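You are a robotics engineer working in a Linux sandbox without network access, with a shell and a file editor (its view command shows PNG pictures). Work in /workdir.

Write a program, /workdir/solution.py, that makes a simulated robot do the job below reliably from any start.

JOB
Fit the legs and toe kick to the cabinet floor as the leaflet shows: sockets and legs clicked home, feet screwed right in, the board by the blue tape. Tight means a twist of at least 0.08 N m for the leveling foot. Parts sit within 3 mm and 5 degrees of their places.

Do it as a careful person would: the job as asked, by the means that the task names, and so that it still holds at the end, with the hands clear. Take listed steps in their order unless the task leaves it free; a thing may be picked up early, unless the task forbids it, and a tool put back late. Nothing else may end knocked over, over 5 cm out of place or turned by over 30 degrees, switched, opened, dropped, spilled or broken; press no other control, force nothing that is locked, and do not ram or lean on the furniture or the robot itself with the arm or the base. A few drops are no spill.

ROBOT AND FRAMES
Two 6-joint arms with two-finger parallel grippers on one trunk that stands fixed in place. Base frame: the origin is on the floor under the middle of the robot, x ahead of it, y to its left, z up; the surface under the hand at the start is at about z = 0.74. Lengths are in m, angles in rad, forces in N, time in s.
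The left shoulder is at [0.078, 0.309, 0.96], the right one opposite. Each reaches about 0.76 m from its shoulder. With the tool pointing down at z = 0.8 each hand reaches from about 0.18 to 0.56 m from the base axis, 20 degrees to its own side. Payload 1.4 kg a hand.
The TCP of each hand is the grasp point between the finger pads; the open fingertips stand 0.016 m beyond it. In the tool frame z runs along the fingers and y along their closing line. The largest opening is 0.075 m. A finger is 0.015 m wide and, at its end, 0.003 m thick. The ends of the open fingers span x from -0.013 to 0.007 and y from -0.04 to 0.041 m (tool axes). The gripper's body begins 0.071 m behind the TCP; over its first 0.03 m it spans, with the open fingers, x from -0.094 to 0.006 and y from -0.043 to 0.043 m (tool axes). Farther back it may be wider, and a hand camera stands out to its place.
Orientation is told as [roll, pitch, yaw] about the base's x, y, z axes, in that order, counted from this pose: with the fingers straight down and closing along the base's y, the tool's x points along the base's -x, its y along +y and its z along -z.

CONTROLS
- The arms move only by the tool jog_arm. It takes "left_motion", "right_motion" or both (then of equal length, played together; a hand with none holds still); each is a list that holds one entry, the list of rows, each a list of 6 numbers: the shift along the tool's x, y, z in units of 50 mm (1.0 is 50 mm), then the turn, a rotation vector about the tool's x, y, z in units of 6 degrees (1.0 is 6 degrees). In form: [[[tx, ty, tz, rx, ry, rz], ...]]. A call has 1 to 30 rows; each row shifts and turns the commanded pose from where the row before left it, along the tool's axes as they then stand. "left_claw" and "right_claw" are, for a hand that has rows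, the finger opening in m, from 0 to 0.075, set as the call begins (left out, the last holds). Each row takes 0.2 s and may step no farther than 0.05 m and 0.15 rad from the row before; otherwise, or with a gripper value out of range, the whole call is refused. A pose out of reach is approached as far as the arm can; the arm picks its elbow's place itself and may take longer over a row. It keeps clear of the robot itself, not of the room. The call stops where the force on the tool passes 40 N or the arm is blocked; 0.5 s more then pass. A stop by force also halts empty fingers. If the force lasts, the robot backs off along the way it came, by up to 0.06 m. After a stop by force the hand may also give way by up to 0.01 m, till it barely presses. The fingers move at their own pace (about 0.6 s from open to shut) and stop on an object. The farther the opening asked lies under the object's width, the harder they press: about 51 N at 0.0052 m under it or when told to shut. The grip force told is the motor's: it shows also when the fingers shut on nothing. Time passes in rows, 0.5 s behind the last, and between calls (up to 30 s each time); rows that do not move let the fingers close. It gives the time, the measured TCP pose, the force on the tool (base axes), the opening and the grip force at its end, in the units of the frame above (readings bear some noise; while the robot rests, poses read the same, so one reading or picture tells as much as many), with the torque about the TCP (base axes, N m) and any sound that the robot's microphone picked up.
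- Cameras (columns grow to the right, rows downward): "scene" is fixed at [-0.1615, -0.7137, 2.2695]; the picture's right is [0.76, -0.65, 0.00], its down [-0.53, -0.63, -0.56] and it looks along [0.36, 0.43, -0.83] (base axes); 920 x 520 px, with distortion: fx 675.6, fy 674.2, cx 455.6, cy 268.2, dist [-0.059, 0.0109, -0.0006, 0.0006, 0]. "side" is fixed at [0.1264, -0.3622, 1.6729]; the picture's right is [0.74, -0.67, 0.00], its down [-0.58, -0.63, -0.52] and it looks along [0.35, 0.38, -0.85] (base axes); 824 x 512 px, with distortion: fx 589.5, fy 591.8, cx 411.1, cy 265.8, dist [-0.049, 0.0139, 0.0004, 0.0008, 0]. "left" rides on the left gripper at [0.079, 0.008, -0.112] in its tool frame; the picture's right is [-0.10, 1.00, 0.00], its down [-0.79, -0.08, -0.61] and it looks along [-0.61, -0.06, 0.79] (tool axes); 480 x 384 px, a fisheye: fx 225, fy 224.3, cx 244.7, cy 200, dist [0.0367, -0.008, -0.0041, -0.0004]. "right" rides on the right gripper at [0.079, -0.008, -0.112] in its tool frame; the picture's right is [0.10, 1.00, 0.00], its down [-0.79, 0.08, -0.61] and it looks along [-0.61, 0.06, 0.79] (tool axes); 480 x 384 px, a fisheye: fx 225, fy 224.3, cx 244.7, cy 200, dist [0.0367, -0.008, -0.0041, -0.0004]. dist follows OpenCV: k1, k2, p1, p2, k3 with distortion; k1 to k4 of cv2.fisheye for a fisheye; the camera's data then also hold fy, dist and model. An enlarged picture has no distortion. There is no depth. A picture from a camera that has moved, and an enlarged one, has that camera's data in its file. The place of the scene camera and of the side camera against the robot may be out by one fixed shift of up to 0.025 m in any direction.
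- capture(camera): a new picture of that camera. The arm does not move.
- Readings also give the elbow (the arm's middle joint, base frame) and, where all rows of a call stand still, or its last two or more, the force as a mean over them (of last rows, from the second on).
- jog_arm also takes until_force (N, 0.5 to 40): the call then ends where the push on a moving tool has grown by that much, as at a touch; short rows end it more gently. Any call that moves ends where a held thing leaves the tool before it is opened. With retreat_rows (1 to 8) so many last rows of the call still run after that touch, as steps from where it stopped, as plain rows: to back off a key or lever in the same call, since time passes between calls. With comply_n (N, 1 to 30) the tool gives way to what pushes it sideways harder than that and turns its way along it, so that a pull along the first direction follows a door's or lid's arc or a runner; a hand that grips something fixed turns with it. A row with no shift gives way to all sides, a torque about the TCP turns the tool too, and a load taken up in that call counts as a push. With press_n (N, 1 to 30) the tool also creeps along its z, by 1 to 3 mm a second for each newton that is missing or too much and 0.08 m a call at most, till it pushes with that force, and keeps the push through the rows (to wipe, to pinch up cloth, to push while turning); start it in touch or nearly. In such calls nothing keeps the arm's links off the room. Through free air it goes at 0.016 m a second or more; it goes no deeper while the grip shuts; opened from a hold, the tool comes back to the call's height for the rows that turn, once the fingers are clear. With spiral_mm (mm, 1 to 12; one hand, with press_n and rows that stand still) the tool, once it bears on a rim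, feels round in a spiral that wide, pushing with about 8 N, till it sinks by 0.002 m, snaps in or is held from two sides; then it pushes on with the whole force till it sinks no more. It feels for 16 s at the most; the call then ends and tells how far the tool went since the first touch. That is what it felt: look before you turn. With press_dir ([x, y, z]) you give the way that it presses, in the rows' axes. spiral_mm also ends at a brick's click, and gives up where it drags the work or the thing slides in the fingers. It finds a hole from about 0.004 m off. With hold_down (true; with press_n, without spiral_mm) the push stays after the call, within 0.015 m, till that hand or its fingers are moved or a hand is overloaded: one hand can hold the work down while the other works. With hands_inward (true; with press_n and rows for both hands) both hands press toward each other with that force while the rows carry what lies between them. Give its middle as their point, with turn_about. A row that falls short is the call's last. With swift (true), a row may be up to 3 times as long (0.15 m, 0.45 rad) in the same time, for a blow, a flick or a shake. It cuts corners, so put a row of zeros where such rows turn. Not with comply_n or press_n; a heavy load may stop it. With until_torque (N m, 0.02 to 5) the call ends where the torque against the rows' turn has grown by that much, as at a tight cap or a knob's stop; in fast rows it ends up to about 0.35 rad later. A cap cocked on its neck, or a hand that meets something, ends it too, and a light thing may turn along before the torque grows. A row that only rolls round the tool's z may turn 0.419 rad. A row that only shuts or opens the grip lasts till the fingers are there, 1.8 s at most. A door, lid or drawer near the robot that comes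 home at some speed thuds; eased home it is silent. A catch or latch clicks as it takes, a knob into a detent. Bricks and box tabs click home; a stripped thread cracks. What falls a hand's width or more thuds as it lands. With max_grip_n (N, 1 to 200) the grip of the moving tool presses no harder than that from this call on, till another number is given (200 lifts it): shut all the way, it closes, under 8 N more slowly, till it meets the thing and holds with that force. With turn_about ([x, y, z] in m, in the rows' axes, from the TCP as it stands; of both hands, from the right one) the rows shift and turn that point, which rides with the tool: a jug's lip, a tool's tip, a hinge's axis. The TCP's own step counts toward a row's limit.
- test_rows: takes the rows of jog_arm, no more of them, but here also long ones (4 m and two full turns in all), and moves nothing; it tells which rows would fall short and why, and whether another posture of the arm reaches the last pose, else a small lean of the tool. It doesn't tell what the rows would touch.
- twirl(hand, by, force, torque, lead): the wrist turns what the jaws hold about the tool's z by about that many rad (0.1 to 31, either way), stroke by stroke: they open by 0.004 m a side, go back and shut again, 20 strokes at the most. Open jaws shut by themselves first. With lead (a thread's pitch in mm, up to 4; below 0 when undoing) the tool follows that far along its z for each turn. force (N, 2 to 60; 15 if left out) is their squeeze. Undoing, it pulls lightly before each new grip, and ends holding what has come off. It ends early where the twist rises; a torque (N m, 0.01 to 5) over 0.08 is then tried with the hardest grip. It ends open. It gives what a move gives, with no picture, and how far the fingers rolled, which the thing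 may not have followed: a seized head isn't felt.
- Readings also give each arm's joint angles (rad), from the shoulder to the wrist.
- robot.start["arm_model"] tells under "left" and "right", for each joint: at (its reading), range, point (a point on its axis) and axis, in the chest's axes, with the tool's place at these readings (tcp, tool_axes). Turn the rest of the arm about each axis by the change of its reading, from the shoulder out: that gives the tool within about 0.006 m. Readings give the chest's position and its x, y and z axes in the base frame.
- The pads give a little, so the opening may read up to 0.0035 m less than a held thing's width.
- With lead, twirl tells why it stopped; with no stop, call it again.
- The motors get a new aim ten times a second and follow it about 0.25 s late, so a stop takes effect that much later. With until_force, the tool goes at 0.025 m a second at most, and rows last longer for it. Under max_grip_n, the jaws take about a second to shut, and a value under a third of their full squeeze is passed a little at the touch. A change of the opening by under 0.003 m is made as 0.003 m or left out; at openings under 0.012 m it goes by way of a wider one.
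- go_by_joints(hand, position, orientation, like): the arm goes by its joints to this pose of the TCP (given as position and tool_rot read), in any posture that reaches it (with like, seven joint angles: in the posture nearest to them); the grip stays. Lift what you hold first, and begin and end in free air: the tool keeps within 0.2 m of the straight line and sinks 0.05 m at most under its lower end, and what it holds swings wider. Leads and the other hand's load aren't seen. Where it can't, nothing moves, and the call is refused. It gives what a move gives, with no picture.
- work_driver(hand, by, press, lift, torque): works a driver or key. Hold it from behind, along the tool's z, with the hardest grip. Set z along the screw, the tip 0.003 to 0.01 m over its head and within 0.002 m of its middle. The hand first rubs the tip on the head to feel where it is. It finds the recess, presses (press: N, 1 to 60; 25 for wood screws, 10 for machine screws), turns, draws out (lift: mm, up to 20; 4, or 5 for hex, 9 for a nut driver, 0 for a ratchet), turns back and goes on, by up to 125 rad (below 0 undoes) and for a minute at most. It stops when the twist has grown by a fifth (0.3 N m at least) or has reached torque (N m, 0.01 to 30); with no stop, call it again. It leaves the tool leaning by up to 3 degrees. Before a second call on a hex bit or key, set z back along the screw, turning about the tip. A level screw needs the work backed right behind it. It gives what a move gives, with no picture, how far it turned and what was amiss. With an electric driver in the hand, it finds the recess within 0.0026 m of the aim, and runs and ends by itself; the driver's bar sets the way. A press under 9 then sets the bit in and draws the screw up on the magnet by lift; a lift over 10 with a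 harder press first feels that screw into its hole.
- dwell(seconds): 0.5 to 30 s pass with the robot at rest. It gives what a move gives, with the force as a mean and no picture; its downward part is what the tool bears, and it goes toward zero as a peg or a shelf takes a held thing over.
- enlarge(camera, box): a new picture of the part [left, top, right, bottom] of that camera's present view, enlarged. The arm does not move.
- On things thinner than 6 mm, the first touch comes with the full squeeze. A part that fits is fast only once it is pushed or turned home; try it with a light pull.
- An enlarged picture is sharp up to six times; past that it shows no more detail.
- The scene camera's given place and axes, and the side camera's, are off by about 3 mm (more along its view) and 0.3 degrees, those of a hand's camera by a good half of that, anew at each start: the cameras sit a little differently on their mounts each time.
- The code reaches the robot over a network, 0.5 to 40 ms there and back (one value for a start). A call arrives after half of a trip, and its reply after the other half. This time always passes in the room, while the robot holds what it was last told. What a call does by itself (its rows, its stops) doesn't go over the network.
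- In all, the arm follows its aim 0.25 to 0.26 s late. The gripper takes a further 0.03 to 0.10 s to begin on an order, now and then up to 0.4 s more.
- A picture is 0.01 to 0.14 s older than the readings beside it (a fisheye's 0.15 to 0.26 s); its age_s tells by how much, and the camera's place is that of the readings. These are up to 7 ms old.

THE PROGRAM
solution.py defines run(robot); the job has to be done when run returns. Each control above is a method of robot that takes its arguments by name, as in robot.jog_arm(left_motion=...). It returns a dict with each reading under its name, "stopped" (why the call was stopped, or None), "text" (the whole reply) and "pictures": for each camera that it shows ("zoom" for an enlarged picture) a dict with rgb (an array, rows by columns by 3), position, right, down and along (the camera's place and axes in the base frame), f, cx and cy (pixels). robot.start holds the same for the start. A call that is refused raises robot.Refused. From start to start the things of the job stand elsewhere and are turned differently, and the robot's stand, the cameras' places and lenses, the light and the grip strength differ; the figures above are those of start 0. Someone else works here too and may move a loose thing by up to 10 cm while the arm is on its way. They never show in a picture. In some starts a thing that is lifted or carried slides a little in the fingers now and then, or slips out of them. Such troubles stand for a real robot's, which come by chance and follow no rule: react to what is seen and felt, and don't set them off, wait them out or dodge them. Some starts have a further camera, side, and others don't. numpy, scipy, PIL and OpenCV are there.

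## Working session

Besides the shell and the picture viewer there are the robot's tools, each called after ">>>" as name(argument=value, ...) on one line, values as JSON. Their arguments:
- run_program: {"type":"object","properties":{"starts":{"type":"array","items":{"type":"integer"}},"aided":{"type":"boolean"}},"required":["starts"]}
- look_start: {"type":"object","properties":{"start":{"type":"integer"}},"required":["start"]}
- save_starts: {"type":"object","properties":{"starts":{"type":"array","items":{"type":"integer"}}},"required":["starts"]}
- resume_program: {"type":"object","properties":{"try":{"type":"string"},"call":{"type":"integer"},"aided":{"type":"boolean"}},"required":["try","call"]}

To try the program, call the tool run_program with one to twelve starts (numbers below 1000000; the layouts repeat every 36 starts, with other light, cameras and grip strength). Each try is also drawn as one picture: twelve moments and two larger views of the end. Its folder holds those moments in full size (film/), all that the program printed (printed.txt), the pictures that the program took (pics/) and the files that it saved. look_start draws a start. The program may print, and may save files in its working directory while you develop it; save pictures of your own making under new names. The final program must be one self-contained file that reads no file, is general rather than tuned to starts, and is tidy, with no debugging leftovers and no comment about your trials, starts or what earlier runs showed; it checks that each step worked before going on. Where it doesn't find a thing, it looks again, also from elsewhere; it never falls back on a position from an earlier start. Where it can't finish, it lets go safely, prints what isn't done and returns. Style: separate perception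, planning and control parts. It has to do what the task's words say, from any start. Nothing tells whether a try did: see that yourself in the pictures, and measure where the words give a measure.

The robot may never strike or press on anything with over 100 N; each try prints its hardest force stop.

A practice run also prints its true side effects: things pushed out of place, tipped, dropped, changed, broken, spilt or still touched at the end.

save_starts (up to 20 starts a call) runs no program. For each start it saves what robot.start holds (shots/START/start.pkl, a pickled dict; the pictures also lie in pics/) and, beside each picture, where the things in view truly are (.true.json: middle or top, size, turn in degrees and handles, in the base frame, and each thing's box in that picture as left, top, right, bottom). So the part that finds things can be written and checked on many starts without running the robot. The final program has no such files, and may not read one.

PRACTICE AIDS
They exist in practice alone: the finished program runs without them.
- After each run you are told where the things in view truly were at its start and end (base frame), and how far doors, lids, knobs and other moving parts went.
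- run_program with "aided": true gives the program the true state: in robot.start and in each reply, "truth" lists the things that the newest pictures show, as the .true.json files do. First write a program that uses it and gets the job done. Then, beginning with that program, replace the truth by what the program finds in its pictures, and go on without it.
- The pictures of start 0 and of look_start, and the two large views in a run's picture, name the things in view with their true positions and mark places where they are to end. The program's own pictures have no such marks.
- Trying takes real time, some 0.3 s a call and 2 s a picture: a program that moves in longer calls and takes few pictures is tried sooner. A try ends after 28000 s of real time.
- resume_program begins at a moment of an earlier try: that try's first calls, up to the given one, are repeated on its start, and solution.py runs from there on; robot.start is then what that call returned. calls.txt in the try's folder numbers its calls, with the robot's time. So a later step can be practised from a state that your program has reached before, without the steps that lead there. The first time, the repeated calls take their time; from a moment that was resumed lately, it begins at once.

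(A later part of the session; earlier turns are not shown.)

```bash
cd /workdir; sed -n 270,310p src/c_plan.py
```

```text
        """The arm, the grasp at the start and the angle of the longest clockwise stroke on a fitted foot."""
        step, best = 5 * DEG, (-np.inf,)
        spins = -np.arange(0, 4 * np.pi - 1e-6, step)
        for arm, pitch in itertools.product(self.arms, np.arange(-20, 41, 5) * DEG):
            grasps = grasp_pose(FOOT_GRIP, pitch, 5 * MM, spins[:len(spins) // 2])
            costs = np.tile(self.pose_costs(arm, foot.pose @ grasps, opening_for(FOOT_WIDTH), 12 * MM, [foot]), 2)
            for first, count in itertools.product(range(len(grasps)), range(7, 26, 3)):
                merit = 2.5 * np.log(count - 1) - costs[first:first + count].mean() - 0.5 * costs[first:first + count].max()
                if merit > best[0]:
                    best = merit, arm, grasps[first], (count - 1) * step
        if len(best) == 1:
            raise Setback("no hand can turn the foot")
        return best[1:]

    @staticmethod
    def hooks(thing, outward):
        """Points of a thing over which a fingertip can be hooked that points outward and down."""
        shape, axis = thing.shape, thing.pose[:3, 2]
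        if axis[2] > 0.8 or shape is CLIP and axis[2] < -0.8:
            radius, height = BORES[shape]
            return [apply(thing.pose, height * (axis[2] > 0) * UP) - radius * unit(outward - outward @ axis * axis)]
        if shape is LEG:
            across = unit(np.cross(axis, UP)) * np.sign(np.cross(axis, UP) @ outward)
            return [thing.middle + along * MM * axis + 16 * MM * unit(0.7 * across + UP) for along in (-25, 0, 25)]
        corners = apply(thing.pose, shape.corners)
        return [corners[np.argmax(corners @ (0.7 * outward + UP))]]

    def rake(self, things):
        """A thing, an arm, the pose in which its shut fingers all but hook that thing, and the shift that draws it nearer."""
        pitch, roll, short = np.array(list(itertools.product((40, 48, 54, 60, 66), range(-90, 91, 30), (0, 4)))).T * [[DEG], [DEG], [MM]]
        beside = 7 * MM * np.cos(roll) + 5 * MM * np.abs(np.sin(roll)) + 1.5 * MM
        hands = turn("y", -pitch) @ FINGERS_DOWN @ shift(-beside, 0, -short) @ turn("z", roll)
        best = (np.inf,)
        for thing, arm, aside in itertools.product(things, self.arms, np.array([0, -15, 15, -30, 30]) * DEG):
            heading = turn("z", np.arctan2(*(thing.middle - arm.linkage.base)[1::-1]) + aside)
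            for hook, length in itertools.product(self.hooks(thing, heading[:3, 0]), (80 * MM, 55 * MM, 35 * MM)):
                tools, draw = shift(*hook) @ heading @ hands, -length * heading[:3, 0]
                points = np.vstack([apply(shift(*share * draw) @ thing.pose, thing.shape.corners) for share in (0.5, 1)])
                gap = min(other.shape.distance(apply(inverse(other.pose), points)).min() for other in self.world.things([thing]))
                costs = (sum(self.pose_costs(arm, poses, 0.0, 25 * MM, [thing]) for poses in (tools, shift(*draw) @ tools))
                         + 300 * max(8 * MM - gap, 0) - 30 * length + 4 * abs(aside) + short / MM + self.random.random(len(tools)))
```

```bash
cd /workdir; cat src/a_base.py
```

```text
"""Fit four sockets, two clips, four legs, four feet and the toe kick board to a cabinet floor.

The file has five parts: geometry and models, perception, planning, control, and the job itself.
Lengths are in metres and angles in radians; a pose is a 4 x 4 matrix in the base frame.
"""
import itertools
from contextlib import contextmanager, suppress
from dataclasses import dataclass
from functools import cached_property

import cv2
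import numpy as np
from scipy.ndimage import gaussian_filter1d
from scipy.optimize import least_squares
from scipy.spatial.transform import Rotation

# ======================================================================================
# Geometry and models
# ======================================================================================

MM = 0.001
DEG = np.pi / 180
UP = np.array([0.0, 0.0, 1.0])
TABLE_Z = 0.74
PANEL_Z = 0.758


class Setback(Exception):
    """A step did not work out; it may be tried again."""


def unit(vectors):
    return vectors / (np.linalg.norm(vectors, axis=-1, keepdims=True) + 1e-12)


def wrap(angle):
    return (angle + np.pi) % (2 * np.pi) - np.pi


def shift(x=0.0, y=0.0, z=0.0):
    """Translation, or a stack of them."""
    offset = np.stack(np.broadcast_arrays(x, y, z), -1)
    poses = np.tile(np.eye(4), offset.shape[:-1] + (1, 1))
    poses[..., :3, 3] = offset
    return poses


def turn(axis, angle):
    """Rotation about the axis 'x', 'y' or 'z', or a stack of them."""
    i, j = {"x": (1, 2), "y": (2, 0), "z": (0, 1)}[axis]
    poses = np.tile(np.eye(4), np.shape(angle) + (1, 1))
    poses[..., i, i] = poses[..., j, j] = np.cos(angle)
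    poses[..., j, i] = np.sin(angle)
    poses[..., i, j] = -np.sin(angle)
    return poses


FINGERS_DOWN = turn("y", np.pi)
inverse = np.linalg.inv


def apply(pose, points):
    return points @ np.swapaxes(pose[..., :3, :3], -1, -2) + (pose[:3, 3] if pose.ndim == 2 else pose[..., None, :3, 3])


def place_of(pose):
    return pose[..., :3, 3]


def yaw_of(pose):
    return np.arctan2(pose[1, 0], pose[0, 0])


def rotation_vector(matrix):
    return Rotation.from_matrix(matrix[..., :3, :3]).as_rotvec()


def moved(pose, twist, pivot=None):
    """The pose turned by twist[3:] about the pivot (its own origin if none) and shifted by twist[:3]."""
    pivot = place_of(pose) if pivot is None else pivot
    motion = np.eye(4)
    motion[:3, :3] = Rotation.from_rotvec(twist[3:]).as_matrix()
    motion[:3, 3] = pivot + twist[:3] - motion[:3, :3] @ pivot
    return motion @ pose


def twist_between(start, end):
    """The twist for which moved(start, twist) is end."""
    return np.concatenate([place_of(end) - place_of(start), rotation_vector(end @ inverse(start))], -1)


def between(start, end, length, angle):
    """Evenly spaced poses after the start and up to the end, no farther apart than the length and the angle."""
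    twist = twist_between(start, end)
    count = 1 + int(max(np.linalg.norm(twist[:3]) / length, np.linalg.norm(twist[3:]) / angle))
    return [moved(start, twist * (k + 1) / count) for k in range(count)]


def turn_between(start, end):
    """The shortest rotation vector that takes one direction to another."""
    axis = np.cross(start, end)
    return unit(axis) * np.arctan2(np.linalg.norm(axis), start @ end)


def lean_of(pose, other=np.eye(4)):
    """The angle between the z axes of two poses."""
    return np.arccos(np.clip(pose[:3, 2] @ other[:3, 2], -1, 1))


def level(pose, height):
    """The upright pose with the same place and heading, at the given height."""
    return shift(pose[0, 3], pose[1, 3], height) @ turn("z", yaw_of(pose))


class Solid:
    """A box, or the upright cylinder that fits into it; given in millimetres."""

    def __init__(self, x, y, z, round_=False):
        low, high = np.array([x, y, z], float).T * MM
        self.middle, self.half, self.round = (low + high) / 2, (high - low) / 2, round_

    def distance(self, points):
        """Signed distance of points from the surface."""
        over = np.abs(points - self.middle)
        if self.round:
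            over = [np.hypot(over[..., 0], over[..., 1]) - self.half[0], over[..., 2] - self.half[2]]
        else:
            over = [over[..., i] - self.half[i] for i in range(3)]
        return np.sqrt(sum(np.maximum(o, 0) ** 2 for o in over)) + np.minimum(np.maximum.reduce(over), 0)

    def entry(self, eye, rays, shrink):
        """Multiple of each ray at which it enters the solid; infinite where it misses."""
        eye, half = eye - self.middle, self.half - shrink
        rays = np.where(np.abs(rays) < 1e-9, 1e-9, rays)
        near, far = (-np.sign(rays) * half - eye) / rays, (np.sign(rays) * half - eye) / rays
        if self.round:
            square, along = (rays[:, :2] ** 2).sum(1), rays[:, :2] @ eye[:2]
            root = along ** 2 - square * (eye[:2] @ eye[:2] - half[0] ** 2)
            reach = np.sign(root) * np.sqrt(np.abs(root))
            near[:, 0], far[:, 0] = (-along - reach) / square, (-along + reach) / square
        near, far = near.max(1), far.min(1)
        return np.where((near < far) & (far > 0), near, np.inf)

    def corners(self):
        if self.round:
            ring = circle(self.half[0] / MM, 0, 24)[:, :3]
            return np.vstack([ring - self.half * UP, ring + self.half * UP]) + self.middle
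        return self.middle + self.half * np.array(list(itertools.product((-1, 1), repeat=3)))

    def edges(self, spacing):
        """Points along the sharp edges, each with its tangent."""
        if self.round:
            radius = self.half[0] / MM
            return np.vstack([circle(radius, (self.middle[2] + side * self.half[2]) / MM, int(6.3 * radius / spacing))
                              for side in (-1, 1)])
        return np.vstack([line(a / MM, b / MM, spacing) for a, b in itertools.combinations(self.corners(), 2)
                          if np.count_nonzero(a - b) == 1 and np.linalg.norm(a - b) > 8 * MM])


def cylinder(radius, bottom, top):
    return Solid((-radius, radius), (-radius, radius), (bottom, top), round_=True)


def circle(radius, height, count, middle=(0, 0)):
    """Rows of point and tangent, anticlockwise round a level circle given in millimetres."""
    angle = (np.arange(count) + 0.5) * 2 * np.pi / count
    cos, sin = np.cos(angle), np.sin(angle)
    points = np.c_[middle[0] + radius * cos, middle[1] + radius * sin, np.full(count, height)]
    return np.c_[points * MM, -sin, cos, np.zeros(count)]


def line(start, end, spacing):
    """Rows of point and tangent along a straight edge given in millimetres."""
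    start, span = np.array(start, float), np.subtract(end, start)
    count = max(2, int(np.linalg.norm(span) / spacing))
    points = start + (np.arange(count)[:, None] + 0.5) / count * span
    return np.c_[points * MM, np.tile(unit(span), (count, 1))]


def rectangle(x, y, spacing, z=0):
    corners = [(x[0], y[0], z), (x[1], y[0], z), (x[1], y[1], z), (x[0], y[1], z)]
    return np.vstack([line(corners[i - 1], corners[i], spacing) for i in range(4)])


def reverse(edges):
    return edges * [1, 1, 1, -1, -1, -1]


class Shape:
    """A kind of thing: its solids, the edges that a camera sees on it and how it may come to rest.

    Each tint weighs the logarithms of red, green and blue so that the thing stands out from some
    background. A flat shape is seen by its marks alone, which have the thing on their left.
    Besides upright, it may rest in the attitudes that a tilt and a spin before it give, in degrees.
    The grain is how closely its edges can be expected to fit a picture, in millimetres.
    """

    def __init__(self, name, solids, tints=(0, 0, 0), marks=(), spacing=3.0, flat=False, rests=(), grain=0.35):
        self.name, self.solids, self.flat, self.grain = name, solids, flat, grain * MM
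        self.tints, self.spacing = np.array(tints, np.float32, ndmin=2), spacing
        self.rests = [turn("y", tilt * DEG) @ turn("z", spin * DEG) for tilt, spin in [(0, 0), *rests]]
        self.edges = np.vstack(list(marks) + ([] if flat else [solid.edges(spacing) for solid in solids]))
        self.corners = np.vstack([solid.corners() for solid in solids])
        self.middle = (self.corners.min(0) + self.corners.max(0)) / 2
        self.radius = np.linalg.norm(self.corners - self.middle, axis=1).max()
        self.round = all(solid.round for solid in solids)
        if solids[0].round:
            self.middle = self.middle * UP

    def distance(self, points):
        return np.minimum.reduce([solid.distance(points) for solid in self.solids])

    def entry(self, eye, rays, shrink=0.0):
        return np.minimum.reduce([solid.entry(eye, rays, shrink) for solid in self.solids])

    def contrast(self, change):
        """How well a change of the colours' logarithms suits a step from the background onto this shape."""
        return (change @ self.tints.T).max(-1)

    def resting(self, spot, support, rest, yaw=0.0):
        """The pose in which it rests in that attitude on a level support, with its middle over the spot."""
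        pose = turn("z", yaw) @ rest
        return shift(*(spot[:2] - apply(pose, self.middle)[:2]), support - apply(pose, self.corners)[:, 2].min()) @ pose


# Holes in the panel's frame: x along its length, y toward the blue tape, z up from its top face.
HOLES = {"left tape-side": (-155, 78), "right tape-side": (155, 78), "left plain": (-155, -78), "right plain": (155, -78)}
CLIP_HOLES = [name for name, (_, y) in HOLES.items() if y > 0]
DARK = [(-0.4, -0.4, -0.4), (-1.2, -0.3, 0.7)]

PANEL = Shape("cabinet floor", [Solid((-205, 205), (-135, 135), (-18, 0))], [(0.6, 0, 1.4), (-2, 0, 2)], flat=True, marks=[
    *[rectangle((-205, 205), (-135, 135), 5, z) for z in (0, -18)], reverse(rectangle((-100, 100), (75, 99), 5)),
    *[reverse(circle(7.4, 0, 14, hole)) for hole in HOLES.values()]])
SOCKET = Shape("socket", [cylinder(21, 18, 42.8), cylinder(27, 13.8, 18), cylinder(7, 0.7, 13.8)], DARK,
               [circle(16.4, 42.4, 30)], rests=[(32, 0), (103, 0), (180, 0)])
LEG = Shape("leg", [cylinder(16, 0.8, 79.2)], DARK, [circle(11.3, 79.2, 24)], rests=[(90, 0)])  # its upper end is the open one
LEG_FLIPPED = shift(0, 0, 80 * MM) @ turn("x", np.pi)
FOOT = Shape("foot", [cylinder(25.3, 25, 37.8), cylinder(10.9, 0.8, 25)], [(-3, 0, 3), (-3, -1.5, 3)],
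             [circle(15.7, 38, 30)], rests=[(60, 0), (180, 0)])
CLIP = Shape("clip", [cylinder(25.5, 0, 18)] + [Solid((-12, 12), y, (0, top)) for y, top in [
    ((27.2, 48.5), 4), ((27.2, 31.2), 24), ((44.5, 48.5), 24), ((27.2, 28), 30.2), ((47.7, 48.5), 30.2)]],
    (4, -4, 0), [circle(21.5, 18, 40)], rests=[(90, -17), (90, -163), (167, 90), (90, -90)])
FITTED_TINTS = [*CLIP.tints, (3, 0, -1.5)]  # a fitted clip may be seen against the board
FITTED_CLIP = Shape("clip", CLIP.solids, FITTED_TINTS, [circle(21.5, 18, 40)])
CLIP_RING, CLIP_CHANNEL = Shape("ring", CLIP.solids[:1], FITTED_TINTS), Shape("channel", CLIP.solids[1:], FITTED_TINTS)
BOARD = Shape("board", [Solid((-205, 205), (-6, 6), (0, 88))], (6, -9.6, 3.6), spacing=6, grain=0.7, marks=[
    line((x, *start), (x, *end), spacing) for x in (-205, 205) for start, end, spacing in [
        ((-6, 0), (-6, 88), 5), ((6, 0), (6, 88), 5), ((-6, 0), (6, 0), 1.2), ((-6, 88), (6, 88), 1.2)]])
LEAFLET = Shape("leaflet", [Solid((-215, 215), (-25, 305), (-110, 6))], (0.6, 0, 1.4), [rectangle((-210, 210), (0, 297), 6)], 6, flat=True)
LEAFLET_LEAN = shift(0, 0, 18 * MM) @ turn("x", 61 * DEG)
RACK = Shape("rack", [Solid((-20, 20), (-175, 175), (0, 15))], spacing=99)
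ROBOT_BEAM = Shape("robot", [Solid((-100, 155), (-420, 420), (770, 865)), Solid((-100, 40), (-60, 60), (770, 1600))], spacing=999)

# Height of each part's origin over the panel when it is home, and how deep it goes into what takes it.
HOME_HEIGHT = {SOCKET: -13 * MM, CLIP: 5 * MM, LEG: 5 * MM, FOOT: 61 * MM, BOARD: 9 * MM}
DEPTH = {SOCKET: 13 * MM, CLIP: 25 * MM, LEG: 25 * MM, FOOT: 24 * MM, BOARD: 27 * MM}
PLACES = {SOCKET: list(HOLES), CLIP: CLIP_HOLES, LEG: list(HOLES), FOOT: list(HOLES), BOARD: [None]}  # in the leaflet's order
CLICKING = (SOCKET, LEG)
RECEIVER = {CLIP: SOCKET, LEG: SOCKET, FOOT: LEG}
TIPS = {BOARD: np.array([(-0.155, 0, 0), (0.155, 0, 0)])}  # the points that go in first, where that is not the origin
STRIP_SPAN = 540 * MM  # between the two strips in which sockets and feet are laid out
CHANNEL = 37.8 * MM  # from the middle of a clip's ring to the middle of its channel
CLIP_LEAD = 3 * DEG  # a clip is set this far anticlockwise of its home, since tightening the foot takes it along
THREAD_LENGTH, THREAD_PITCH = 9 * MM, 3 * MM
FOOT_WIDTH, FOOT_GRIP = 50.5 * MM, 31.5 * MM  # of the rim by which a foot is turned, and its height on the foot


@dataclass(eq=False)
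class Thing:
    shape: Shape
    pose: np.ndarray
    ends_known: bool = True  # false for a leg that may lie the other way round

    @property
    def middle(self):
        return apply(self.pose, self.shape.middle)

    def sunk_into(self, home):
        """Whether it stands in that home, if not all the way down."""
        x, y, z = place_of(inverse(home) @ self.pose)
        return np.hypot(x, y) < 6 * MM and z < DEPTH[self.shape] - 3 * MM and lean_of(self.pose, home) < 7 * DEG


class World:
    """What the robot believes to be where."""

    def __init__(self):
        self.panel = None
        self.panel_origin = None  # where it lay at first
        self.loose = []
        self.fitted = {}  # (shape, hole) -> Thing; the board has no hole
        self.last_seen = None  # where a part that has gone astray was last seen
        self.turned = dict.fromkeys(HOLES, 0.0)  # how far each foot has been turned
        self.tight = set()  # the holes whose feet are tight
        self.screwed = set()  # those at which, besides, any clip stands right
        self.fixtures = [Thing(ROBOT_BEAM, np.eye(4))]
        self.ground = TABLE_Z + 0.09  # the hands stay over this height until the table has been looked over

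    def things(self, without=()):
        every = self.fixtures + self.loose + list(self.fitted.values()) + ([self.panel] if self.panel else [])
        return [thing for thing in every if thing not in without]

    @contextmanager
    def hands_over(self, height):
        """Keep the hands that far over the table, on which things may stand unknown."""
        ground, self.ground = self.ground, max(self.ground, TABLE_Z + height)
        try:
            yield
        finally:
            self.ground = ground

    def lose(self, thing):
        """Strike a thing off, to be looked for again."""
        self.loose = [other for other in self.loose if other is not thing]
        self.last_seen = thing.middle

    def unfit(self, shape, hole):
        """Note that a part is not home, though it should still be at its place."""
        self.loose.append(self.fitted.pop((shape, hole)))

    def at_hand(self, shape):
        return [thing for thing in self.loose if thing.shape is shape]

    def missing(self, shape):
        """How many parts of a shape are not accounted for."""
        return len(PLACES[shape]) - sum(thing.shape is shape for thing in self.things())

    def home(self, shape, hole):
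        """The pose in which a part is to end."""
        x, y = np.array(HOLES[hole]) * MM if hole else (0.0, HOLES[CLIP_HOLES[0]][1] * MM + CHANNEL)
        return self.panel.pose @ shift(x, y, HOME_HEIGHT[shape])

    def move_panel(self, pose):
        for thing in self.fitted.values():
            thing.pose = pose @ inverse(self.panel.pose) @ thing.pose
        self.panel.pose = pose

    def support(self, spot):
        """Height of the surface under a spot."""
        local = apply(inverse(level(self.panel.pose, PANEL_Z)), np.r_[spot[:2], PANEL_Z])
        return PANEL_Z if PANEL.distance(local) < 1e-6 else TABLE_Z


# The hand in its tool frame, in millimetres: a finger's outline as x, z and thickness, and the body.
FINGER = np.array([(-6, 16, 3), (7, 16, 3), (7, -10, 8), (-28, -10, 8), (-50, -35, 19), (7, -50, 26), (-70, -47, 26),
                   (-95, -55, 26), (-95, -72, 26), (7, -72, 26)]) * MM
HAND_BODY = Solid((-95, 9), (-50, 50), (-125, -66))
FINGER_BALLS = np.array([(-4.5, 14.5, 1.5), (5.5, 14.5, 1.5), (4.5, 5, 2.5), (-12, 5, 2.5), (3.5, -7, 3.5), (-21, -7, 3.5),
                         (1, -20, 6), (-14, -20, 6), (-29, -20, 6), (-3, -36, 10), (-21, -36, 10), (-38, -36, 10),
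                         (-5, -55, 12), (-27, -55, 12), (-50, -55, 12), (-70, -58, 11), (-87, -62, 8)]) * MM
BODY_BALLS = np.array([(x, y, -78, 14) for x in (-6, -31, -56, -81) for y in (-31, 0, 31)] + [
    (-44, 0, -110, 34), (-44, 0, -140, 34), (-44, 0, -170, 42), (-84, 0, -101, 16), (10, 0, -126, 12), (35, 0, -126, 12),
    (60, 0, -126, 12), (88, 4, -123, 16), (88, -4, -123, 16)]) * MM
HAND = Shape("hand", [HAND_BODY, Solid((-40, 9), (-18, 18), (-66, 16)), Solid((-85, 105), (-30, 30), (-170, -100))], spacing=99)
LINK = Shape("link", [Solid((-42, 42), (-42, 42), (-42, 42))], spacing=99)
WIDEST = 0.075
FINGERTIP = np.array([0, 0, 16]) * MM
SHUT_TIPS = np.array(list(itertools.product((-6, 7), (-3, 3), (16,)))) * MM


def hand_balls(opening):
    """Rows of x, y, z and radius that fill out the hand."""
    x, z, radius = FINGER_BALLS.T
    return np.vstack([np.c_[x, side * (opening / 2 + radius), z, radius] for side in (-1, 1)] + [BODY_BALLS])


class Linkage:
    """An arm's geometry, and how its true joints and camera differ from those that are read."""

    SHOULDER_Z, SHOULDER_OUT, UPPER, LOWER, BEND, WRIST = 0.96, 0.02, 0.264, 0.25224, 0.24017, 0.0741
    TOOL = np.array([0.0439, 0.0, 0.1663])
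    LOW = np.array([-2.583, -1.536, BEND + 0.12, -1.536, 0.035, -2.059])
    HIGH = np.array([3.019, 2.059, 2.97, 1.536, 3.107, 2.059])
    FOLD = np.array([0, -0.49, 1, -0.51, 0, 0])  # bends the elbow so that the hand draws straight in
    # Radians by which each joint gives under a newton metre: in its motor, and in its link, where no reading shows it.
    MOTOR_GIVE = 1 / np.array([400, 350, 350, 13, 13, 13])
    MOST_GIVE = 0.33  # the robot takes a wrist that gives more than this for blocked
    LINK_GIVE = np.array([1, 1, 1, 0, 0, 0]) / 1000
    # Expected size of the errors: joint zeros, sag of two joints, a shift of the whole, the camera's mount.
    ERROR_SIZE = np.r_[np.array([0.7, 0.8, 0.8, 4, 3, 3.5, 0.6, 0.6]) * DEG, np.array([25, 15, 12, 1.7, 1.7, 1.7]) * MM, [0.17 * DEG] * 3]
    USUAL = np.array([0.3, 0.6, 1.75, 0.8, np.pi / 2, 0.3])  # in such a posture they nearly cancel at the fingers

    def __init__(self, side):
        self.sense = {"left": -1, "right": 1}[side]
        self.base = np.array([0.06, -0.3 * self.sense, self.SHOULDER_Z])
        self.errors = np.zeros(len(self.ERROR_SIZE))

    def joint_places(self, joints):
        """Elbow, wrist, and the joint that carries the hand."""
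        yaw, upper, elbow, wrist = np.moveaxis(joints, -1, 0)[:4]
        slope = np.stack([upper, upper + elbow - self.BEND, upper + elbow + wrist], -1)
        lengths = np.array([self.UPPER, self.LOWER, self.WRIST])
        out, up = self.SHOULDER_OUT + np.cumsum(lengths * np.sin(slope), -1), np.cumsum(lengths * np.cos(slope), -1)
        yaw = self.sense * yaw[..., None]
        return self.base + np.stack([out * np.cos(yaw), out * np.sin(yaw), up], -1)

    def forward(self, joints):
        yaw, upper, elbow, wrist, swing, roll = np.moveaxis(joints, -1, 0)
        pose = (turn("z", self.sense * yaw) @ turn("y", upper + elbow + wrist - np.pi)
                @ turn("x", self.sense * (np.pi / 2 - swing)) @ turn("z", -self.sense * roll) @ FINGERS_DOWN)
        pose[..., :3, 3] = self.joint_places(joints)[..., 2, :] + pose[..., :3, :3] @ self.TOOL
        return pose

    def backward(self, pose):
        """Joint angles for a tool pose; past its reach the elbow's angle goes below its range."""
        centre = place_of(pose) - pose[..., :3, :3] @ self.TOOL - self.base
        yaw = np.arctan2(centre[..., 1], centre[..., 0])
        local = turn("z", -yaw) @ pose @ FINGERS_DOWN
        slope = np.arctan2(local[..., 0, 2], local[..., 2, 2]) + np.pi
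        out = np.hypot(centre[..., 0], centre[..., 1]) - self.SHOULDER_OUT - self.WRIST * np.sin(slope)
        up = centre[..., 2] - self.WRIST * np.cos(slope)
        cosine = (out ** 2 + up ** 2 - self.UPPER ** 2 - self.LOWER ** 2) / (2 * self.UPPER * self.LOWER)
        bend = np.arccos(np.clip(cosine, -1, 1)) - np.maximum(cosine - 1, 0)
        upper = np.arctan2(out, up) - np.arctan2(self.LOWER * np.sin(bend), self.UPPER + self.LOWER * np.cos(bend))
        swing = np.pi / 2 + self.sense * np.arcsin(np.clip(local[..., 1, 2], -1, 1))
        roll = -self.sense * np.arctan2(local[..., 1, 0], local[..., 1, 1])
        return np.stack([self.sense * yaw, upper, bend + self.BEND, slope - upper - bend - self.BEND, swing, roll], -1)

    def jacobian(self, joints):
        """Columns of the tool's twist for a unit turn of each joint."""
        return twist_between(self.forward(joints), self.forward(joints + 1e-5 * np.eye(6))).T / 1e-5

    def within_reach(self, pose):
        """The pose, or else the nearest one that the joints' ranges allow."""
        joints = self.backward(pose)
        if self.slack(joints) > 0:
            return pose
        low = self.low(joints)
        fit = least_squares(lambda angles: twist_between(self.forward(angles), pose) * [1, 1, 1, 0.2, 0.2, 0.2],
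                            np.clip(joints, low + 0.01, self.HIGH - 0.01), bounds=(low, self.HIGH), max_nfev=20)
        return self.forward(fit.x)

    def torques(self, joints, push, point):
        """The joints' torques with which the hand pushes so at a point of its tool frame."""
        poses = self.true_pose(joints[..., None, :] + 1e-5 * np.eye(7, 6))
        places = place_of(poses) + np.einsum("...jab,...b->...ja", poses[..., :3, :3], point)
        return (places[..., :6, :] - places[..., 6:, :]) @ push / 1e-5

    def room(self, joints, senses):
        """How far each joint's aim may lead in that sense."""
        return np.minimum(np.where(senses > 0, self.HIGH - joints, joints - self.LOW) - 0.01, self.MOST_GIVE)

    def joint_error(self, joints):
        error = np.zeros(joints.shape) + self.errors[:6]
        forearm = np.sin(joints[..., 1] + joints[..., 2] - self.BEND)
        error[..., 1] += self.errors[6] * (np.sin(joints[..., 1]) + 0.6 * forearm)
        error[..., 2] += self.errors[7] * forearm
        return error

    def straightest(self, joints):
        """The elbow's bend at which the arm reaches farthest: the greater its errors that way, the sooner it falls short."""
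        outward = unit(self.joint_places(joints)[..., 1, :] - self.base)
        return np.sqrt(np.abs(outward @ self.errors[8:11]) / 0.135)[..., None]

    def true_pose(self, joints):
        """Where the tool is when the joints read so."""
        bend = joints[..., 2:3] - self.BEND
        fold = np.sqrt(bend ** 2 + self.straightest(joints) ** 4 / (bend ** 2 + 0.05)) - np.abs(bend)
        return shift(*self.errors[8:11]) @ self.forward(joints + self.joint_error(joints) + fold * self.FOLD)

    def read_joints(self, pose):
        """What the joints read when the tool is truly there."""
        joints = self.backward(shift(*-self.errors[8:11]) @ pose)
        joints = joints - self.joint_error(joints)
        folded = joints[..., 2:3] - self.BEND
        half = (np.maximum(folded, 0) ** 2 + 0.05) / 2
        bend = np.sqrt(np.maximum(half + np.sqrt(np.maximum(half ** 2 - self.straightest(joints) ** 4, 0)) - 0.05, 0))
        return joints + np.minimum(bend - folded, 0) * self.FOLD

    def camera_pose(self, joints, mount):
        return self.true_pose(joints) @ moved(mount, self.errors[11:])

    def low(self, joints):
        """The lower ends of the joints' useful ranges near that posture."""
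        return np.maximum(self.LOW, np.where(self.FOLD == 1, self.BEND + self.straightest(joints), -np.inf))

    def slack(self, joints):
        """How far the nearest joint is from the end of its range."""
        return np.minimum(joints - self.low(joints), self.HIGH - joints).min(-1)
```

```bash
cd /workdir; cat src/e_job.py
```

```text
# How far off a board in the hand may be, in millimetres and degrees: as it is, and when it may have slid in the fingers.
HELD_BOARD, SHIFTED_BOARD = ((2.5, 1.8, 2.5), (1.5, 1.2, 0.8)), ((10, 1.8, 8), (1.5, 4, 0.8))


class Scout:
    """Moves the arms through free air and keeps the world model true with their cameras."""

    # Spots to look at, in the panel's frame, and the kinds of part that are laid out there.
    PART_SPOTS = [((x, y), shapes) for x, shapes in ((-0.33, (SOCKET, LEG)), (0.35, (FOOT, CLIP))) for y in (-0.04, 0.18)]
    # Looks that show an arm's errors: place along the panel, distance, and bearing, slant and roll in degrees.
    TRIAL_LOOKS = [(0.05, 0.42, 0, 30, 0), (0.1, 0.33, 35, 25, -35), (0.1, 0.33, -35, 25, 35), (0.12, 0.3, 0, 55, 0),
                   (0.1, 0.3, 20, 10, 70), (0.1, 0.3, -20, 10, -70), (0.14, 0.26, 0, 15, 0), (0.24, 0.3, 0, 35, 0)]

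    def __init__(self, world, arms, planner):
        self.world, self.arms, self.planner = world, arms, planner

    def park(self, arm):
        if np.abs(arm.joints - PARKED).max() > 0.1:
            arm.travel(*self.planner.route(arm, PARKED, arm.width))

    def go(self, arm, joints, claw=None, alone=True, exact=True):
        """Bring an arm to these joint angles, or near them; the other one first gets out of the way."""
        if self.world.panel:
            self.world.move_panel(level(self.world.panel.pose, PANEL_Z))
        for other in self.arms:
            if alone and other is not arm and not other.load:
                self.park(other)
        if not arm.travel(*self.planner.route(arm, joints, max(arm.width, claw or 0)), claw) and exact:
            raise Setback(f"the {arm.side} arm fell short of its goal")

    def look_at(self, point, distance, arms=None, alone=True, **wishes):
        """Bring the best placed free hand's camera to bear on a point; returns the arm and its view, or None twice."""
        choices = [(*self.planner.viewpoint(arm, point, distance, alone=alone, **wishes), arm) for arm in arms or self.arms if not arm.load]
        _, joints, arm = min(choices, key=lambda choice: choice[0])
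        if joints is None:
            return None, None
        self.go(arm, joints, WIDEST, alone, exact=False)
        return arm, arm.view()

    def post_watcher(self, arm, point, distance, slant, hiders=(), across=False):
        """Have the other hand's camera look along the panel, or across it, at a point where this arm works; returns that other arm."""
        watcher = next(other for other in self.arms if other is not arm)
        outward, (along, sight) = point - watcher.linkage.base, self.world.panel.pose[:3, :2].T
        sight = sight if across else along * np.sign(along @ (arm.linkage.base - watcher.linkage.base))
        hiders = [*hiders, *arm.body()] + [thing for thing in self.world.things() if thing.shape in (BOARD, LEAFLET, FOOT)]
        bearing = np.clip(wrap(np.arctan2(sight[1], sight[0]) - np.arctan2(outward[1], outward[0])), -60 * DEG, 60 * DEG)
        if not self.look_at(point, distance, [watcher], False, bearing=bearing, slant=slant, hiders=hiders)[1]:
            raise Setback(f"the {watcher.side} hand finds no place from which to watch")
        return watcher

    def on_panel(self, x, y, z=0.0):
        return apply(self.world.panel.pose, np.array([x, y, z]))

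    # ---------------------------------------------------------------- the panel

    def find_panel(self):
        """Look over the table until the panel shows; returns the view and the sighting."""
        for slant, spot, arm in itertools.product((25, 40), [(0.42, 0.15), (0.42, -0.05), (0.42, 0.35)], self.arms):
            view = None if arm.load else self.look_at(np.r_[spot, PANEL_Z], 0.5, [arm], slant=slant * DEG)[1]
            if view:
                sightings = [locate({view: []}, PANEL, guess, camera_doubt(view, place_of(guess), 15, 3) + doubt(8, 1.5))
                             for guess in guess_panel(view)]
                best = max(sightings, key=lambda sighting: sighting.match * sighting.in_view)
                if best.good(0.6 if self.world.fitted else 0.7, 0.45):
                    return view, best
        raise Setback("the cabinet floor is not to be seen")

    def learn_arms(self):
        """Find the panel, and learn from looks at it where each hand truly is."""
        looks = [self.find_panel()]
        panel = self.world.panel = Thing(PANEL, calibrate(looks[0][1].pose, looks))
        self.guard_leaflet(panel.pose @ shift(0, 0.16, 0))
        for arm in sorted(self.arms, key=lambda arm: arm.linkage is not looks[0][0].linkage):
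            side = np.sign(apply(inverse(panel.pose), arm.linkage.base)[0])
            for along, distance, *angles in self.TRIAL_LOOKS:
                wishes = dict(zip(("bearing", "slant", "roll"), np.array(angles) * DEG))
                view = self.look_at(self.on_panel(side * along, 0), distance, [arm], **wishes)[1]
                if view:
                    known = sum(seen.linkage is arm.linkage for seen, _ in looks)
                    unsure = camera_doubt(view, place_of(panel.pose), *((18, 4), (12, 2.5), (7, 1.5))[min(known, 2)])
                    sighting = locate({view: []}, PANEL, panel.pose, unsure)
                    if sighting.good(0.7, 0.3):
                        looks.append((view, sighting))
                        panel.pose = calibrate(panel.pose, looks)
            if sum(view.linkage is arm.linkage for view, _ in looks) < 3:
                raise Setback(f"the {arm.side} hand has too poor a view of the cabinet floor")

    def check_panel(self):
        """Look whether the panel has been moved, with the hands kept high."""
        with self.world.hands_over(0.12):
            arm, view = self.look_at(place_of(self.world.panel.pose), 0.42)
            if not view or not self.match_panel(arm, view):
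                self.world.move_panel(self.find_panel()[1].pose)

    def in_the_way(self, arm, without=()):
        """The things that may hide something from an arm's camera."""
        for other in self.arms:
            if other.load:
                other.load.thing.pose = other.pose @ other.load.seat
        things = self.world.things() + [other.load.thing for other in self.arms if other.load]
        things += [part for other in self.arms if other is not arm for part in other.body()]
        return [thing for thing in things if thing not in without and thing.shape not in (PANEL, RACK, LEAFLET)]

    def match_panel(self, arm, view):
        """Set the panel, with all that is fitted to it, where this view shows it; returns the sighting, or None."""
        guess, others = self.world.panel.pose, self.in_the_way(arm)
        for slide in (3, 14):
            unsure = camera_doubt(view, place_of(guess), 4, 0.8) + doubt((slide, slide, 0.1), (0.1, 0.1, slide / 4))
            sighting = locate({view: others}, PANEL, guess, unsure)
            if sighting.good(0.62, 0.08):
                self.world.move_panel(sighting.pose)
                return sighting
        return None

    def sight_panel(self, arm, view):
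        sighting = self.match_panel(arm, view)
        if not sighting:
            raise Setback("the cabinet floor is not where it was")
        return sighting

    # ---------------------------------------------------------------- the board and the leaflet

    def guard_leaflet(self, board_pose):
        """Keep the hands out of all the room behind the board in which the leaflet may stand."""
        self.world.fixtures = [thing for thing in self.world.fixtures if thing.shape is not LEAFLET] + [
            Thing(LEAFLET, level(board_pose, TABLE_Z) @ shift(x, 0.045, 0) @ LEAFLET_LEAN) for x in (-0.1, 0.1)]

    def find_board(self, touched=False):
        """Look for the board behind the panel. One that has been touched may be in its clips or on the panel too, or stand askew."""
        known = [(inverse(self.world.panel.pose) @ thing.pose)[:2, 3] for thing in self.world.at_hand(BOARD)]
        self.world.loose = [thing for thing in self.world.loose if thing.shape is not BOARD]
        free, spots = doubt((25, 18, 1), (0.7, 0.3, 5)), [*known, *itertools.product((0, -0.08, 0.08), (0.2, 0.16, 0.25, 0.3))]
        guesses = [(shift(x, y, TABLE_Z - PANEL_Z), free) for x, y in spots if y > 0.135]
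        if touched:
            in_clips = inverse(self.world.panel.pose) @ self.world.home(BOARD, None) @ turn("x", -5 * DEG)
            guesses[1:1] = [(in_clips, pivot_doubt(BOARD.middle, (12, 1, 1), (4, 0.3, 0.3))), (np.eye(4), free)]
            guesses += [(shift(0, y, -10 * MM), doubt((25, 18, 6), (8, 2, 5))) for y in (0.15, 0.19)]
        for distance, slant in ((0.42, 35), (0.5, 50), (0.35, 20)):
            arm, view = self.look_at(self.on_panel(0, 0.17), distance, slant=slant * DEG)
            if view and self.match_panel(arm, view):
                look, best = self.panel_look(arm, view), None
                for guess, unsure in guesses:
                    sighting = locate_board(look, guess, unsure)
                    best = sighting if sighting.good(best.match + 0.02 if best else 0.62, 0.25) else best
                    if best and best.match > 0.85:
                        break
                if best:
                    board = Thing(BOARD, self.world.panel.pose @ best.pose)
                    self.world.loose.append(board)
                    if touched:
                        self.watch_board(arm)
                        closer = locate_board(self.board_looks(arm), best.pose, best.covariance + doubt((3, 4, 1), (3, 0.3, 1)))
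                        best = closer if closer.good(0.6, 0.05) else best
                    self.world.move_panel(level(self.world.panel.pose, PANEL_Z))
                    board.pose = self.world.panel.pose @ best.pose
                    return board
        raise Setback("the board is not to be seen")

    def find_leaflet(self, board):
        frame = level(board.pose, TABLE_Z)
        self.guard_leaflet(frame)
        view = self.look_at(apply(frame, np.array([0, 0.14, 0.15])), 0.55, slant=65 * DEG)[1]
        if view:
            unsure = doubt((18, 15, 2), (1.5, 0.4, 4), frame)
            guesses = frame @ shift(np.arange(-0.16, 0.17, 0.04), 0.06, 0) @ LEAFLET_LEAN
            best = max((locate({view: [board]}, LEAFLET, guess, unsure) for guess in guesses),
                       key=lambda sighting: sighting.match * sighting.in_view ** 0.3)
            if best.good(0.55, 0.25):
                self.world.fixtures = [thing for thing in self.world.fixtures if thing.shape is not LEAFLET] + [Thing(LEAFLET, best.pose)]

    # ---------------------------------------------------------------- the small parts

    def survey(self):
        """Find everything that is laid out on the table."""
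        self.world.loose, self.world.panel_origin = [], place_of(self.world.panel.pose)
        self.find_leaflet(self.find_board())
        for spot, shapes in self.PART_SPOTS:
            self.look_over(self.on_panel(*spot), shapes)
        strips = find_strips(self.world.panel, self.world.at_hand(SOCKET), self.world.at_hand(FOOT))
        self.world.fixtures += [Thing(RACK, strip) for strip in strips]
        self.find_missing()
        self.world.ground = TABLE_Z

    def missing(self):
        held = [arm.load.thing.shape for arm in self.arms if arm.load]
        return [shape for shape in (SOCKET, LEG, FOOT, CLIP) if self.world.missing(shape) > held.count(shape)]

    def find_missing(self, rounds=2):
        """Look for parts that are not accounted for: where one was last seen, then everywhere, and again from other sides."""
        near, self.world.last_seen = self.world.last_seen, None
        spots = [self.on_panel(x, y) for (x, y), _ in self.PART_SPOTS] + [self.on_panel(x, y) for x in (-0.12, 0.12) for y in (-0.04, 0.18)]
        if near is not None:
            spots = [np.r_[near[:2], PANEL_Z]] + sorted(spots, key=lambda spot: np.linalg.norm(spot - near))
        with self.world.hands_over(0.08):
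            for attempt, spot in itertools.product(range(rounds), spots):
                if self.missing():
                    bearing, slant = self.planner.random.uniform((-50, -10), (50, 45)) if attempt else (0, 22)
                    self.look_over(spot, self.missing(), attempt > 0, bearing=bearing * DEG, slant=slant * DEG)

    def look_into(self, shape, hole):
        """See whether a part that was lost over its place stands in it."""
        home, near = self.world.home(shape, hole), self.world.last_seen
        if not self.world.missing(shape) or near is not None and np.linalg.norm((near - place_of(home))[:2]) > 60 * MM:
            return
        arm, view = self.look_at(apply(home, shape.middle), 0.3, slant=45 * DEG)
        if view:
            self.sight_panel(arm, view)
            guess, others = self.world.home(shape, hole) @ shift(0, 0, 6 * MM), self.in_the_way(arm)
            zoom = arm.view(apply(guess, shape.middle), shape.radius + 30 * MM)
            sighting = locate({zoom: others}, shape, guess, doubt((1.5, 1.5, 5), (3, 3, 12)))
            if sighting.good(0.7, 0.25) and has_colour(zoom, shape, sighting.pose, others):
                self.world.loose.append(Thing(shape, sighting.pose))

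    def look_over(self, spot, shapes, askew=False, **wishes):
        """Enlarge each blot of the right colour round a spot, and note the parts that are found; with askew, leaning ones too."""
        arm, view = self.look_at(spot, 0.36, **wishes)
        for group in ((SOCKET, LEG), (FOOT,), (CLIP,)) if view else ():
            tried = []
            while len(tried) < 12 and set(group) & set(shapes) & set(self.missing()):
                others = self.in_the_way(arm)
                known = others + [thing for thing in self.world.fixtures if thing.shape is LEAFLET and CLIP not in group]
                seeds = [seed for seed in blobs(view, group[0], spot, 0.25, known)
                         if self.on_table(seed) and all(np.linalg.norm(seed - old) > 18 * MM for old in tried)]
                if not seeds:
                    break
                tried.append(seeds[0])
                support = self.world.support(seeds[0])
                seed = view.on_plane(view.project(seeds[0]), support + 22 * MM)
                zoom = arm.view(seed, 0.085)
                thing = identify(zoom, group, seed, support, others)
                if askew and not thing:
                    thing = identify_askew(zoom, set(group) & set(self.missing()), seed, support, others)
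                new = thing and all(np.linalg.norm(thing.middle - other.middle) > 25 * MM for other in others)
                if new and thing.shape in self.missing():
                    self.world.loose.append(thing)
                    if not thing.ends_known:
                        tell_ends(zoom, thing, others)

    def on_table(self, point):
        x, y, _ = apply(inverse(self.world.panel.pose), point)
        return -0.56 < x < 0.62 and -0.26 < y < 0.44

    def sight(self, arm, thing, again=False):
        """Measure a loose thing anew, with less doubt if that is done again. If it is gone, strike it off."""
        shape, others, millimetres = thing.shape, self.in_the_way(arm, [thing]), 2.0 if again else 4.0
        view = arm.view(thing.middle, shape.radius + 25 * MM)
        unsure = camera_doubt(view, thing.middle, millimetres, 0.6) + doubt((millimetres, millimetres, 0.5), (0.6, 0.6, millimetres))
        sighting = locate({view: others}, shape, thing.pose, unsure)
        if sighting.match < 0.7 and (not again or sighting.match < 0.5):
            other = identify(view, [shape], thing.middle, self.world.support(thing.middle), others, sighting.match + 0.15)
            if other:
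                thing.pose, thing.ends_known = other.pose, other.ends_known
                raise Setback(f"a {shape.name} lies otherwise than it seemed")
        strayed = np.linalg.norm(apply(sighting.pose, shape.middle) - thing.middle) > 12 * MM
        if not sighting.good(0.65 if strayed else 0.5, 0.1) or strayed and not has_colour(view, shape, sighting.pose, others):
            self.world.lose(thing)
            raise Setback(f"a {shape.name} is not where it was")
        thing.pose = sighting.pose
        if not thing.ends_known:
            tell_ends(view, thing, others)

    def learn_ends(self, leg):
        """Look along a leg until it shows which of its ends is open."""
        axis = leg.pose[:3, 2]
        for aside, slant in itertools.product((0, 25, -25), (50, 35, 65)):
            if not leg.ends_known:
                arm = min(self.arms, key=lambda arm: np.linalg.norm(leg.middle - arm.linkage.base))
                bearing = wrap(2 * (np.arctan2(axis[1], axis[0]) - np.arctan2(*(leg.middle - arm.linkage.base)[1::-1]))) / 2
                if self.look_at(leg.middle, 0.26, [arm], bearing=bearing + aside * DEG, slant=slant * DEG)[1]:
                    self.sight(arm, leg)

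    # ---------------------------------------------------------------- the work in hand

    def sight_load(self, arm, margin, view=None):
        """Measure how the held part sits between the fingers; returns whether the view shows it.

        It keeps its seat unless another one fits the picture better by the margin.
        """
        load, shape = arm.load, arm.load.thing.shape
        others, guess = self.in_the_way(arm, [load.thing]), arm.pose @ load.seat
        view = view or arm.view(load.thing.middle, shape.radius + 15 * MM)

        def unsure(slide):
            spin = doubt(0.1, (0.1, 0.1, 4 * slide), guess)
            return doubt((2.5 * slide, min(1.5, 3 * slide), 2.5 * slide), (slide, 4 * slide, slide), arm.pose) + spin

        best = refine({view: others}, shape, guess, guess, unsure(0.12 if margin else 0.6))
        if margin:
            best.pose = guess
        for slide, lead in ((1, margin + 0.04), (3.5, max(margin, 0.25))):
            if best.match + best.detail + lead < 1.95:
                other = locate({view: others}, shape, guess, unsure(slide))
                if other.match + other.detail > max(best.match + best.detail + lead, 1.25):
                    best = other
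        if best.good(0.55, 0.08):
            load.seat, load.thing.pose = inverse(arm.pose) @ best.pose, best.pose
        return best.good(0.55, 0.08)

    def sight_fitted(self, arm, view, thing, lean=1.0, rise=0.3, spin=0.1):
        """Measure a fitted part, which may lean about its hole, stand high or be turned by so many degrees and millimetres."""
        unsure = pivot_doubt((thing.middle - place_of(self.world.panel.pose)) * UP, (1, 1, rise), (lean, lean, spin)) + doubt(0.5, 0.05)
        sighting = locate({view: self.in_the_way(arm, [thing])}, thing.shape, thing.pose, unsure)
        if sighting.good(0.5, 0.05):
            thing.pose = sighting.pose
        return sighting.good(0.5, 0.05)

    def gauge(self, arm, hole, lean):
        """Measure the held part and what is to take it, which may lean by so many degrees; returns the part's home."""
        shape = arm.load.thing.shape
        panel = self.sight_panel(arm, arm.view())
        home = self.world.home(shape, hole)
        top, bottom = apply(arm.load.thing.pose, 2 * shape.middle[2] * UP), apply(home, (DEPTH[shape] - 20 * MM) * UP)
        zoom = arm.view((top + bottom) / 2, np.linalg.norm(top - bottom) / 2 + 35 * MM)
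        self.sight_load(arm, 0.4, zoom)
        if shape is SOCKET:
            closer = refine({zoom: self.in_the_way(arm)}, PANEL, panel.pose, panel.pose, panel.covariance)
            if closer.good(0.6, 0):
                self.world.move_panel(closer.pose)
            return self.world.home(shape, hole)
        receiver = self.world.fitted[RECEIVER[shape], hole]
        receiver.pose = self.world.home(receiver.shape, hole)
        self.sight_fitted(arm, zoom, receiver, lean)
        home = home @ turn("z", CLIP_LEAD)
        return spun_like(receiver.pose @ shift(0, 0, HOME_HEIGHT[shape] - HOME_HEIGHT[receiver.shape]), home)

    def height_of_fitted(self, arm, shape, hole, rise=3.0):
        """Measure a part in its place; returns how far it stands over its home, or None if it is not seen there."""
        thing = self.world.fitted[shape, hole]
        self.sight_panel(arm, arm.view())
        before = thing.pose
        if not self.sight_fitted(arm, arm.view(thing.middle, shape.radius + 25 * MM), thing, 1.2, rise, 3.0):
            return None
        if shape.round:
            thing.pose = spun_like(thing.pose, before)
        return apply(inverse(self.world.home(shape, hole)), thing.middle)[2] - shape.middle[2]

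    def check_clicked(self):
        """After a pop, look which of the parts that were clicked in has come out."""
        for arm in self.arms:
            arm.pops = 0
        for hole in HOLES:
            shape = next((shape for shape in (LEG, SOCKET) if (shape, hole) in self.world.fitted), None)
            if shape is None or (FOOT, hole) in self.world.fitted:
                continue
            if arm := self.look_at(self.world.fitted[shape, hole].middle, 0.3, slant=45 * DEG)[0]:
                height = self.height_of_fitted(arm, shape, hole)
                if height is None or height > 2.5 * MM:
                    self.world.unfit(shape, hole)

    def clip_turn(self, watcher, hole):
        """The clockwise angle that takes a fitted clip to its home; None if its channel is hidden."""
        self.sight_panel(watcher, watcher.view())
        clip, home = self.world.fitted[CLIP, hole], self.world.home(CLIP, hole)
        zoom = watcher.view(apply(home, CLIP.middle), 75 * MM)
        pose = find_channel(zoom, home, self.in_the_way(watcher, [clip]))
        if pose is None:
            return None
        clip.pose = pose
        return yaw_of(inverse(home) @ pose)

    # ---------------------------------------------------------------- the board at its place

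    def watch_board(self, arm, face=False):
        """Have the other hand's camera watch the board from its end, or else look at its face."""
        self.post_watcher(arm, self.on_panel(0, 0.11, 0.04 + 0.07 * face), 0.5, 55 * DEG, across=face)

    def panel_look(self, arm, view):
        """Move a view into the panel's frame; returns it with the things that may hide the board in it."""
        frame = inverse(self.world.panel.pose)
        view.pose = frame @ view.pose
        return {view: [Thing(thing.shape, frame @ thing.pose) for thing in self.in_the_way(arm) if thing.shape is not BOARD]}

    def board_looks(self, arm, all_round=False):
        """Views of the board in the panel's frame: the other hand's, from where it is or from all round, and this hand's own."""
        watcher, looks = next(other for other in self.arms if other is not arm), {}
        for face in (True, False) if all_round else (False,):
            with suppress(Setback):
                if all_round:
                    self.watch_board(arm, face)
                panel, view = self.world.panel.pose, watcher.view(self.on_panel(0, 0.06, 0.03), 0.27)
                self.sight_panel(watcher, view)
                looks |= self.panel_look(watcher, view)
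                self.world.move_panel(panel)
        if not looks:
            raise Setback(f"the {watcher.side} hand has no view of the board")
        view = arm.view()
        self.match_panel(arm, view)
        return looks | self.panel_look(arm, view)

    def gauge_held_board(self, arm, anew=False):
        """Measure the held board, which lies flat between the pads but may have slid on them; returns its home."""
        load, looks = arm.load, self.board_looks(arm, anew)
        tool, seat = inverse(self.world.panel.pose) @ arm.pose, load.seat
        seat = moved(seat, np.r_[0, 0, 0, turn_between(seat[:3, 1], np.array([0, np.sign(seat[1, 1]), 0]))], np.zeros(3))
        guess, best = tool @ shift(0, -seat[1, 3], 0) @ seat, None
        for sizes in (SHIFTED_BOARD,) if anew else (HELD_BOARD, SHIFTED_BOARD):
            sighting = locate_board(looks, guess, pivot_doubt(apply(guess, BOARD.middle) - place_of(tool), *sizes, guess))
            best = sighting if sighting.good(best.match + 0.1 if best else 0.48, 0.05) else best
            if best and best.match > 0.72:
                break
        if not best:
            raise Setback("the board in the hand can't be made out")
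        load.seat, load.thing.pose = inverse(tool) @ best.pose, self.world.panel.pose @ best.pose
        return self.world.home(BOARD, None)

    def gauge_left_board(self, arm, board, all_round=False):
        """Measure the board that has been let go in its channels; returns the twist by which it is off its home, or None."""
        looks, middle = self.board_looks(arm, all_round), shift(*BOARD.middle)
        home = inverse(self.world.panel.pose) @ self.world.home(BOARD, None)
        unsure = pivot_doubt(BOARD.middle, (6 if all_round else 2.5, 0.8, 0.7), (3, 0.2, 0.2))
        best = max((locate_board(looks, home @ shift(0, 0.5 * MM, 0) @ turn("x", -lean * DEG), unsure) for lean in (2, 9)),
                   key=lambda sighting: sighting.match)
        if not best.good(0.52, 0.05):
            return None
        board.pose = self.world.panel.pose @ best.pose
        return twist_between(home @ middle, best.pose @ middle)

    def inspect_board(self, board):
        """Bring both cameras to bear on the board in its channels, and measure it; from a second place if need be."""
        for distance, slant in ((0.3, 30), (0.4, 45)):
            arm = self.look_at(self.on_panel(0, 0.09, 0.04), distance, slant=slant * DEG)[0]
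            if arm and (miss := self.gauge_left_board(arm, board, all_round=True)) is not None:
                return miss
        return None
```

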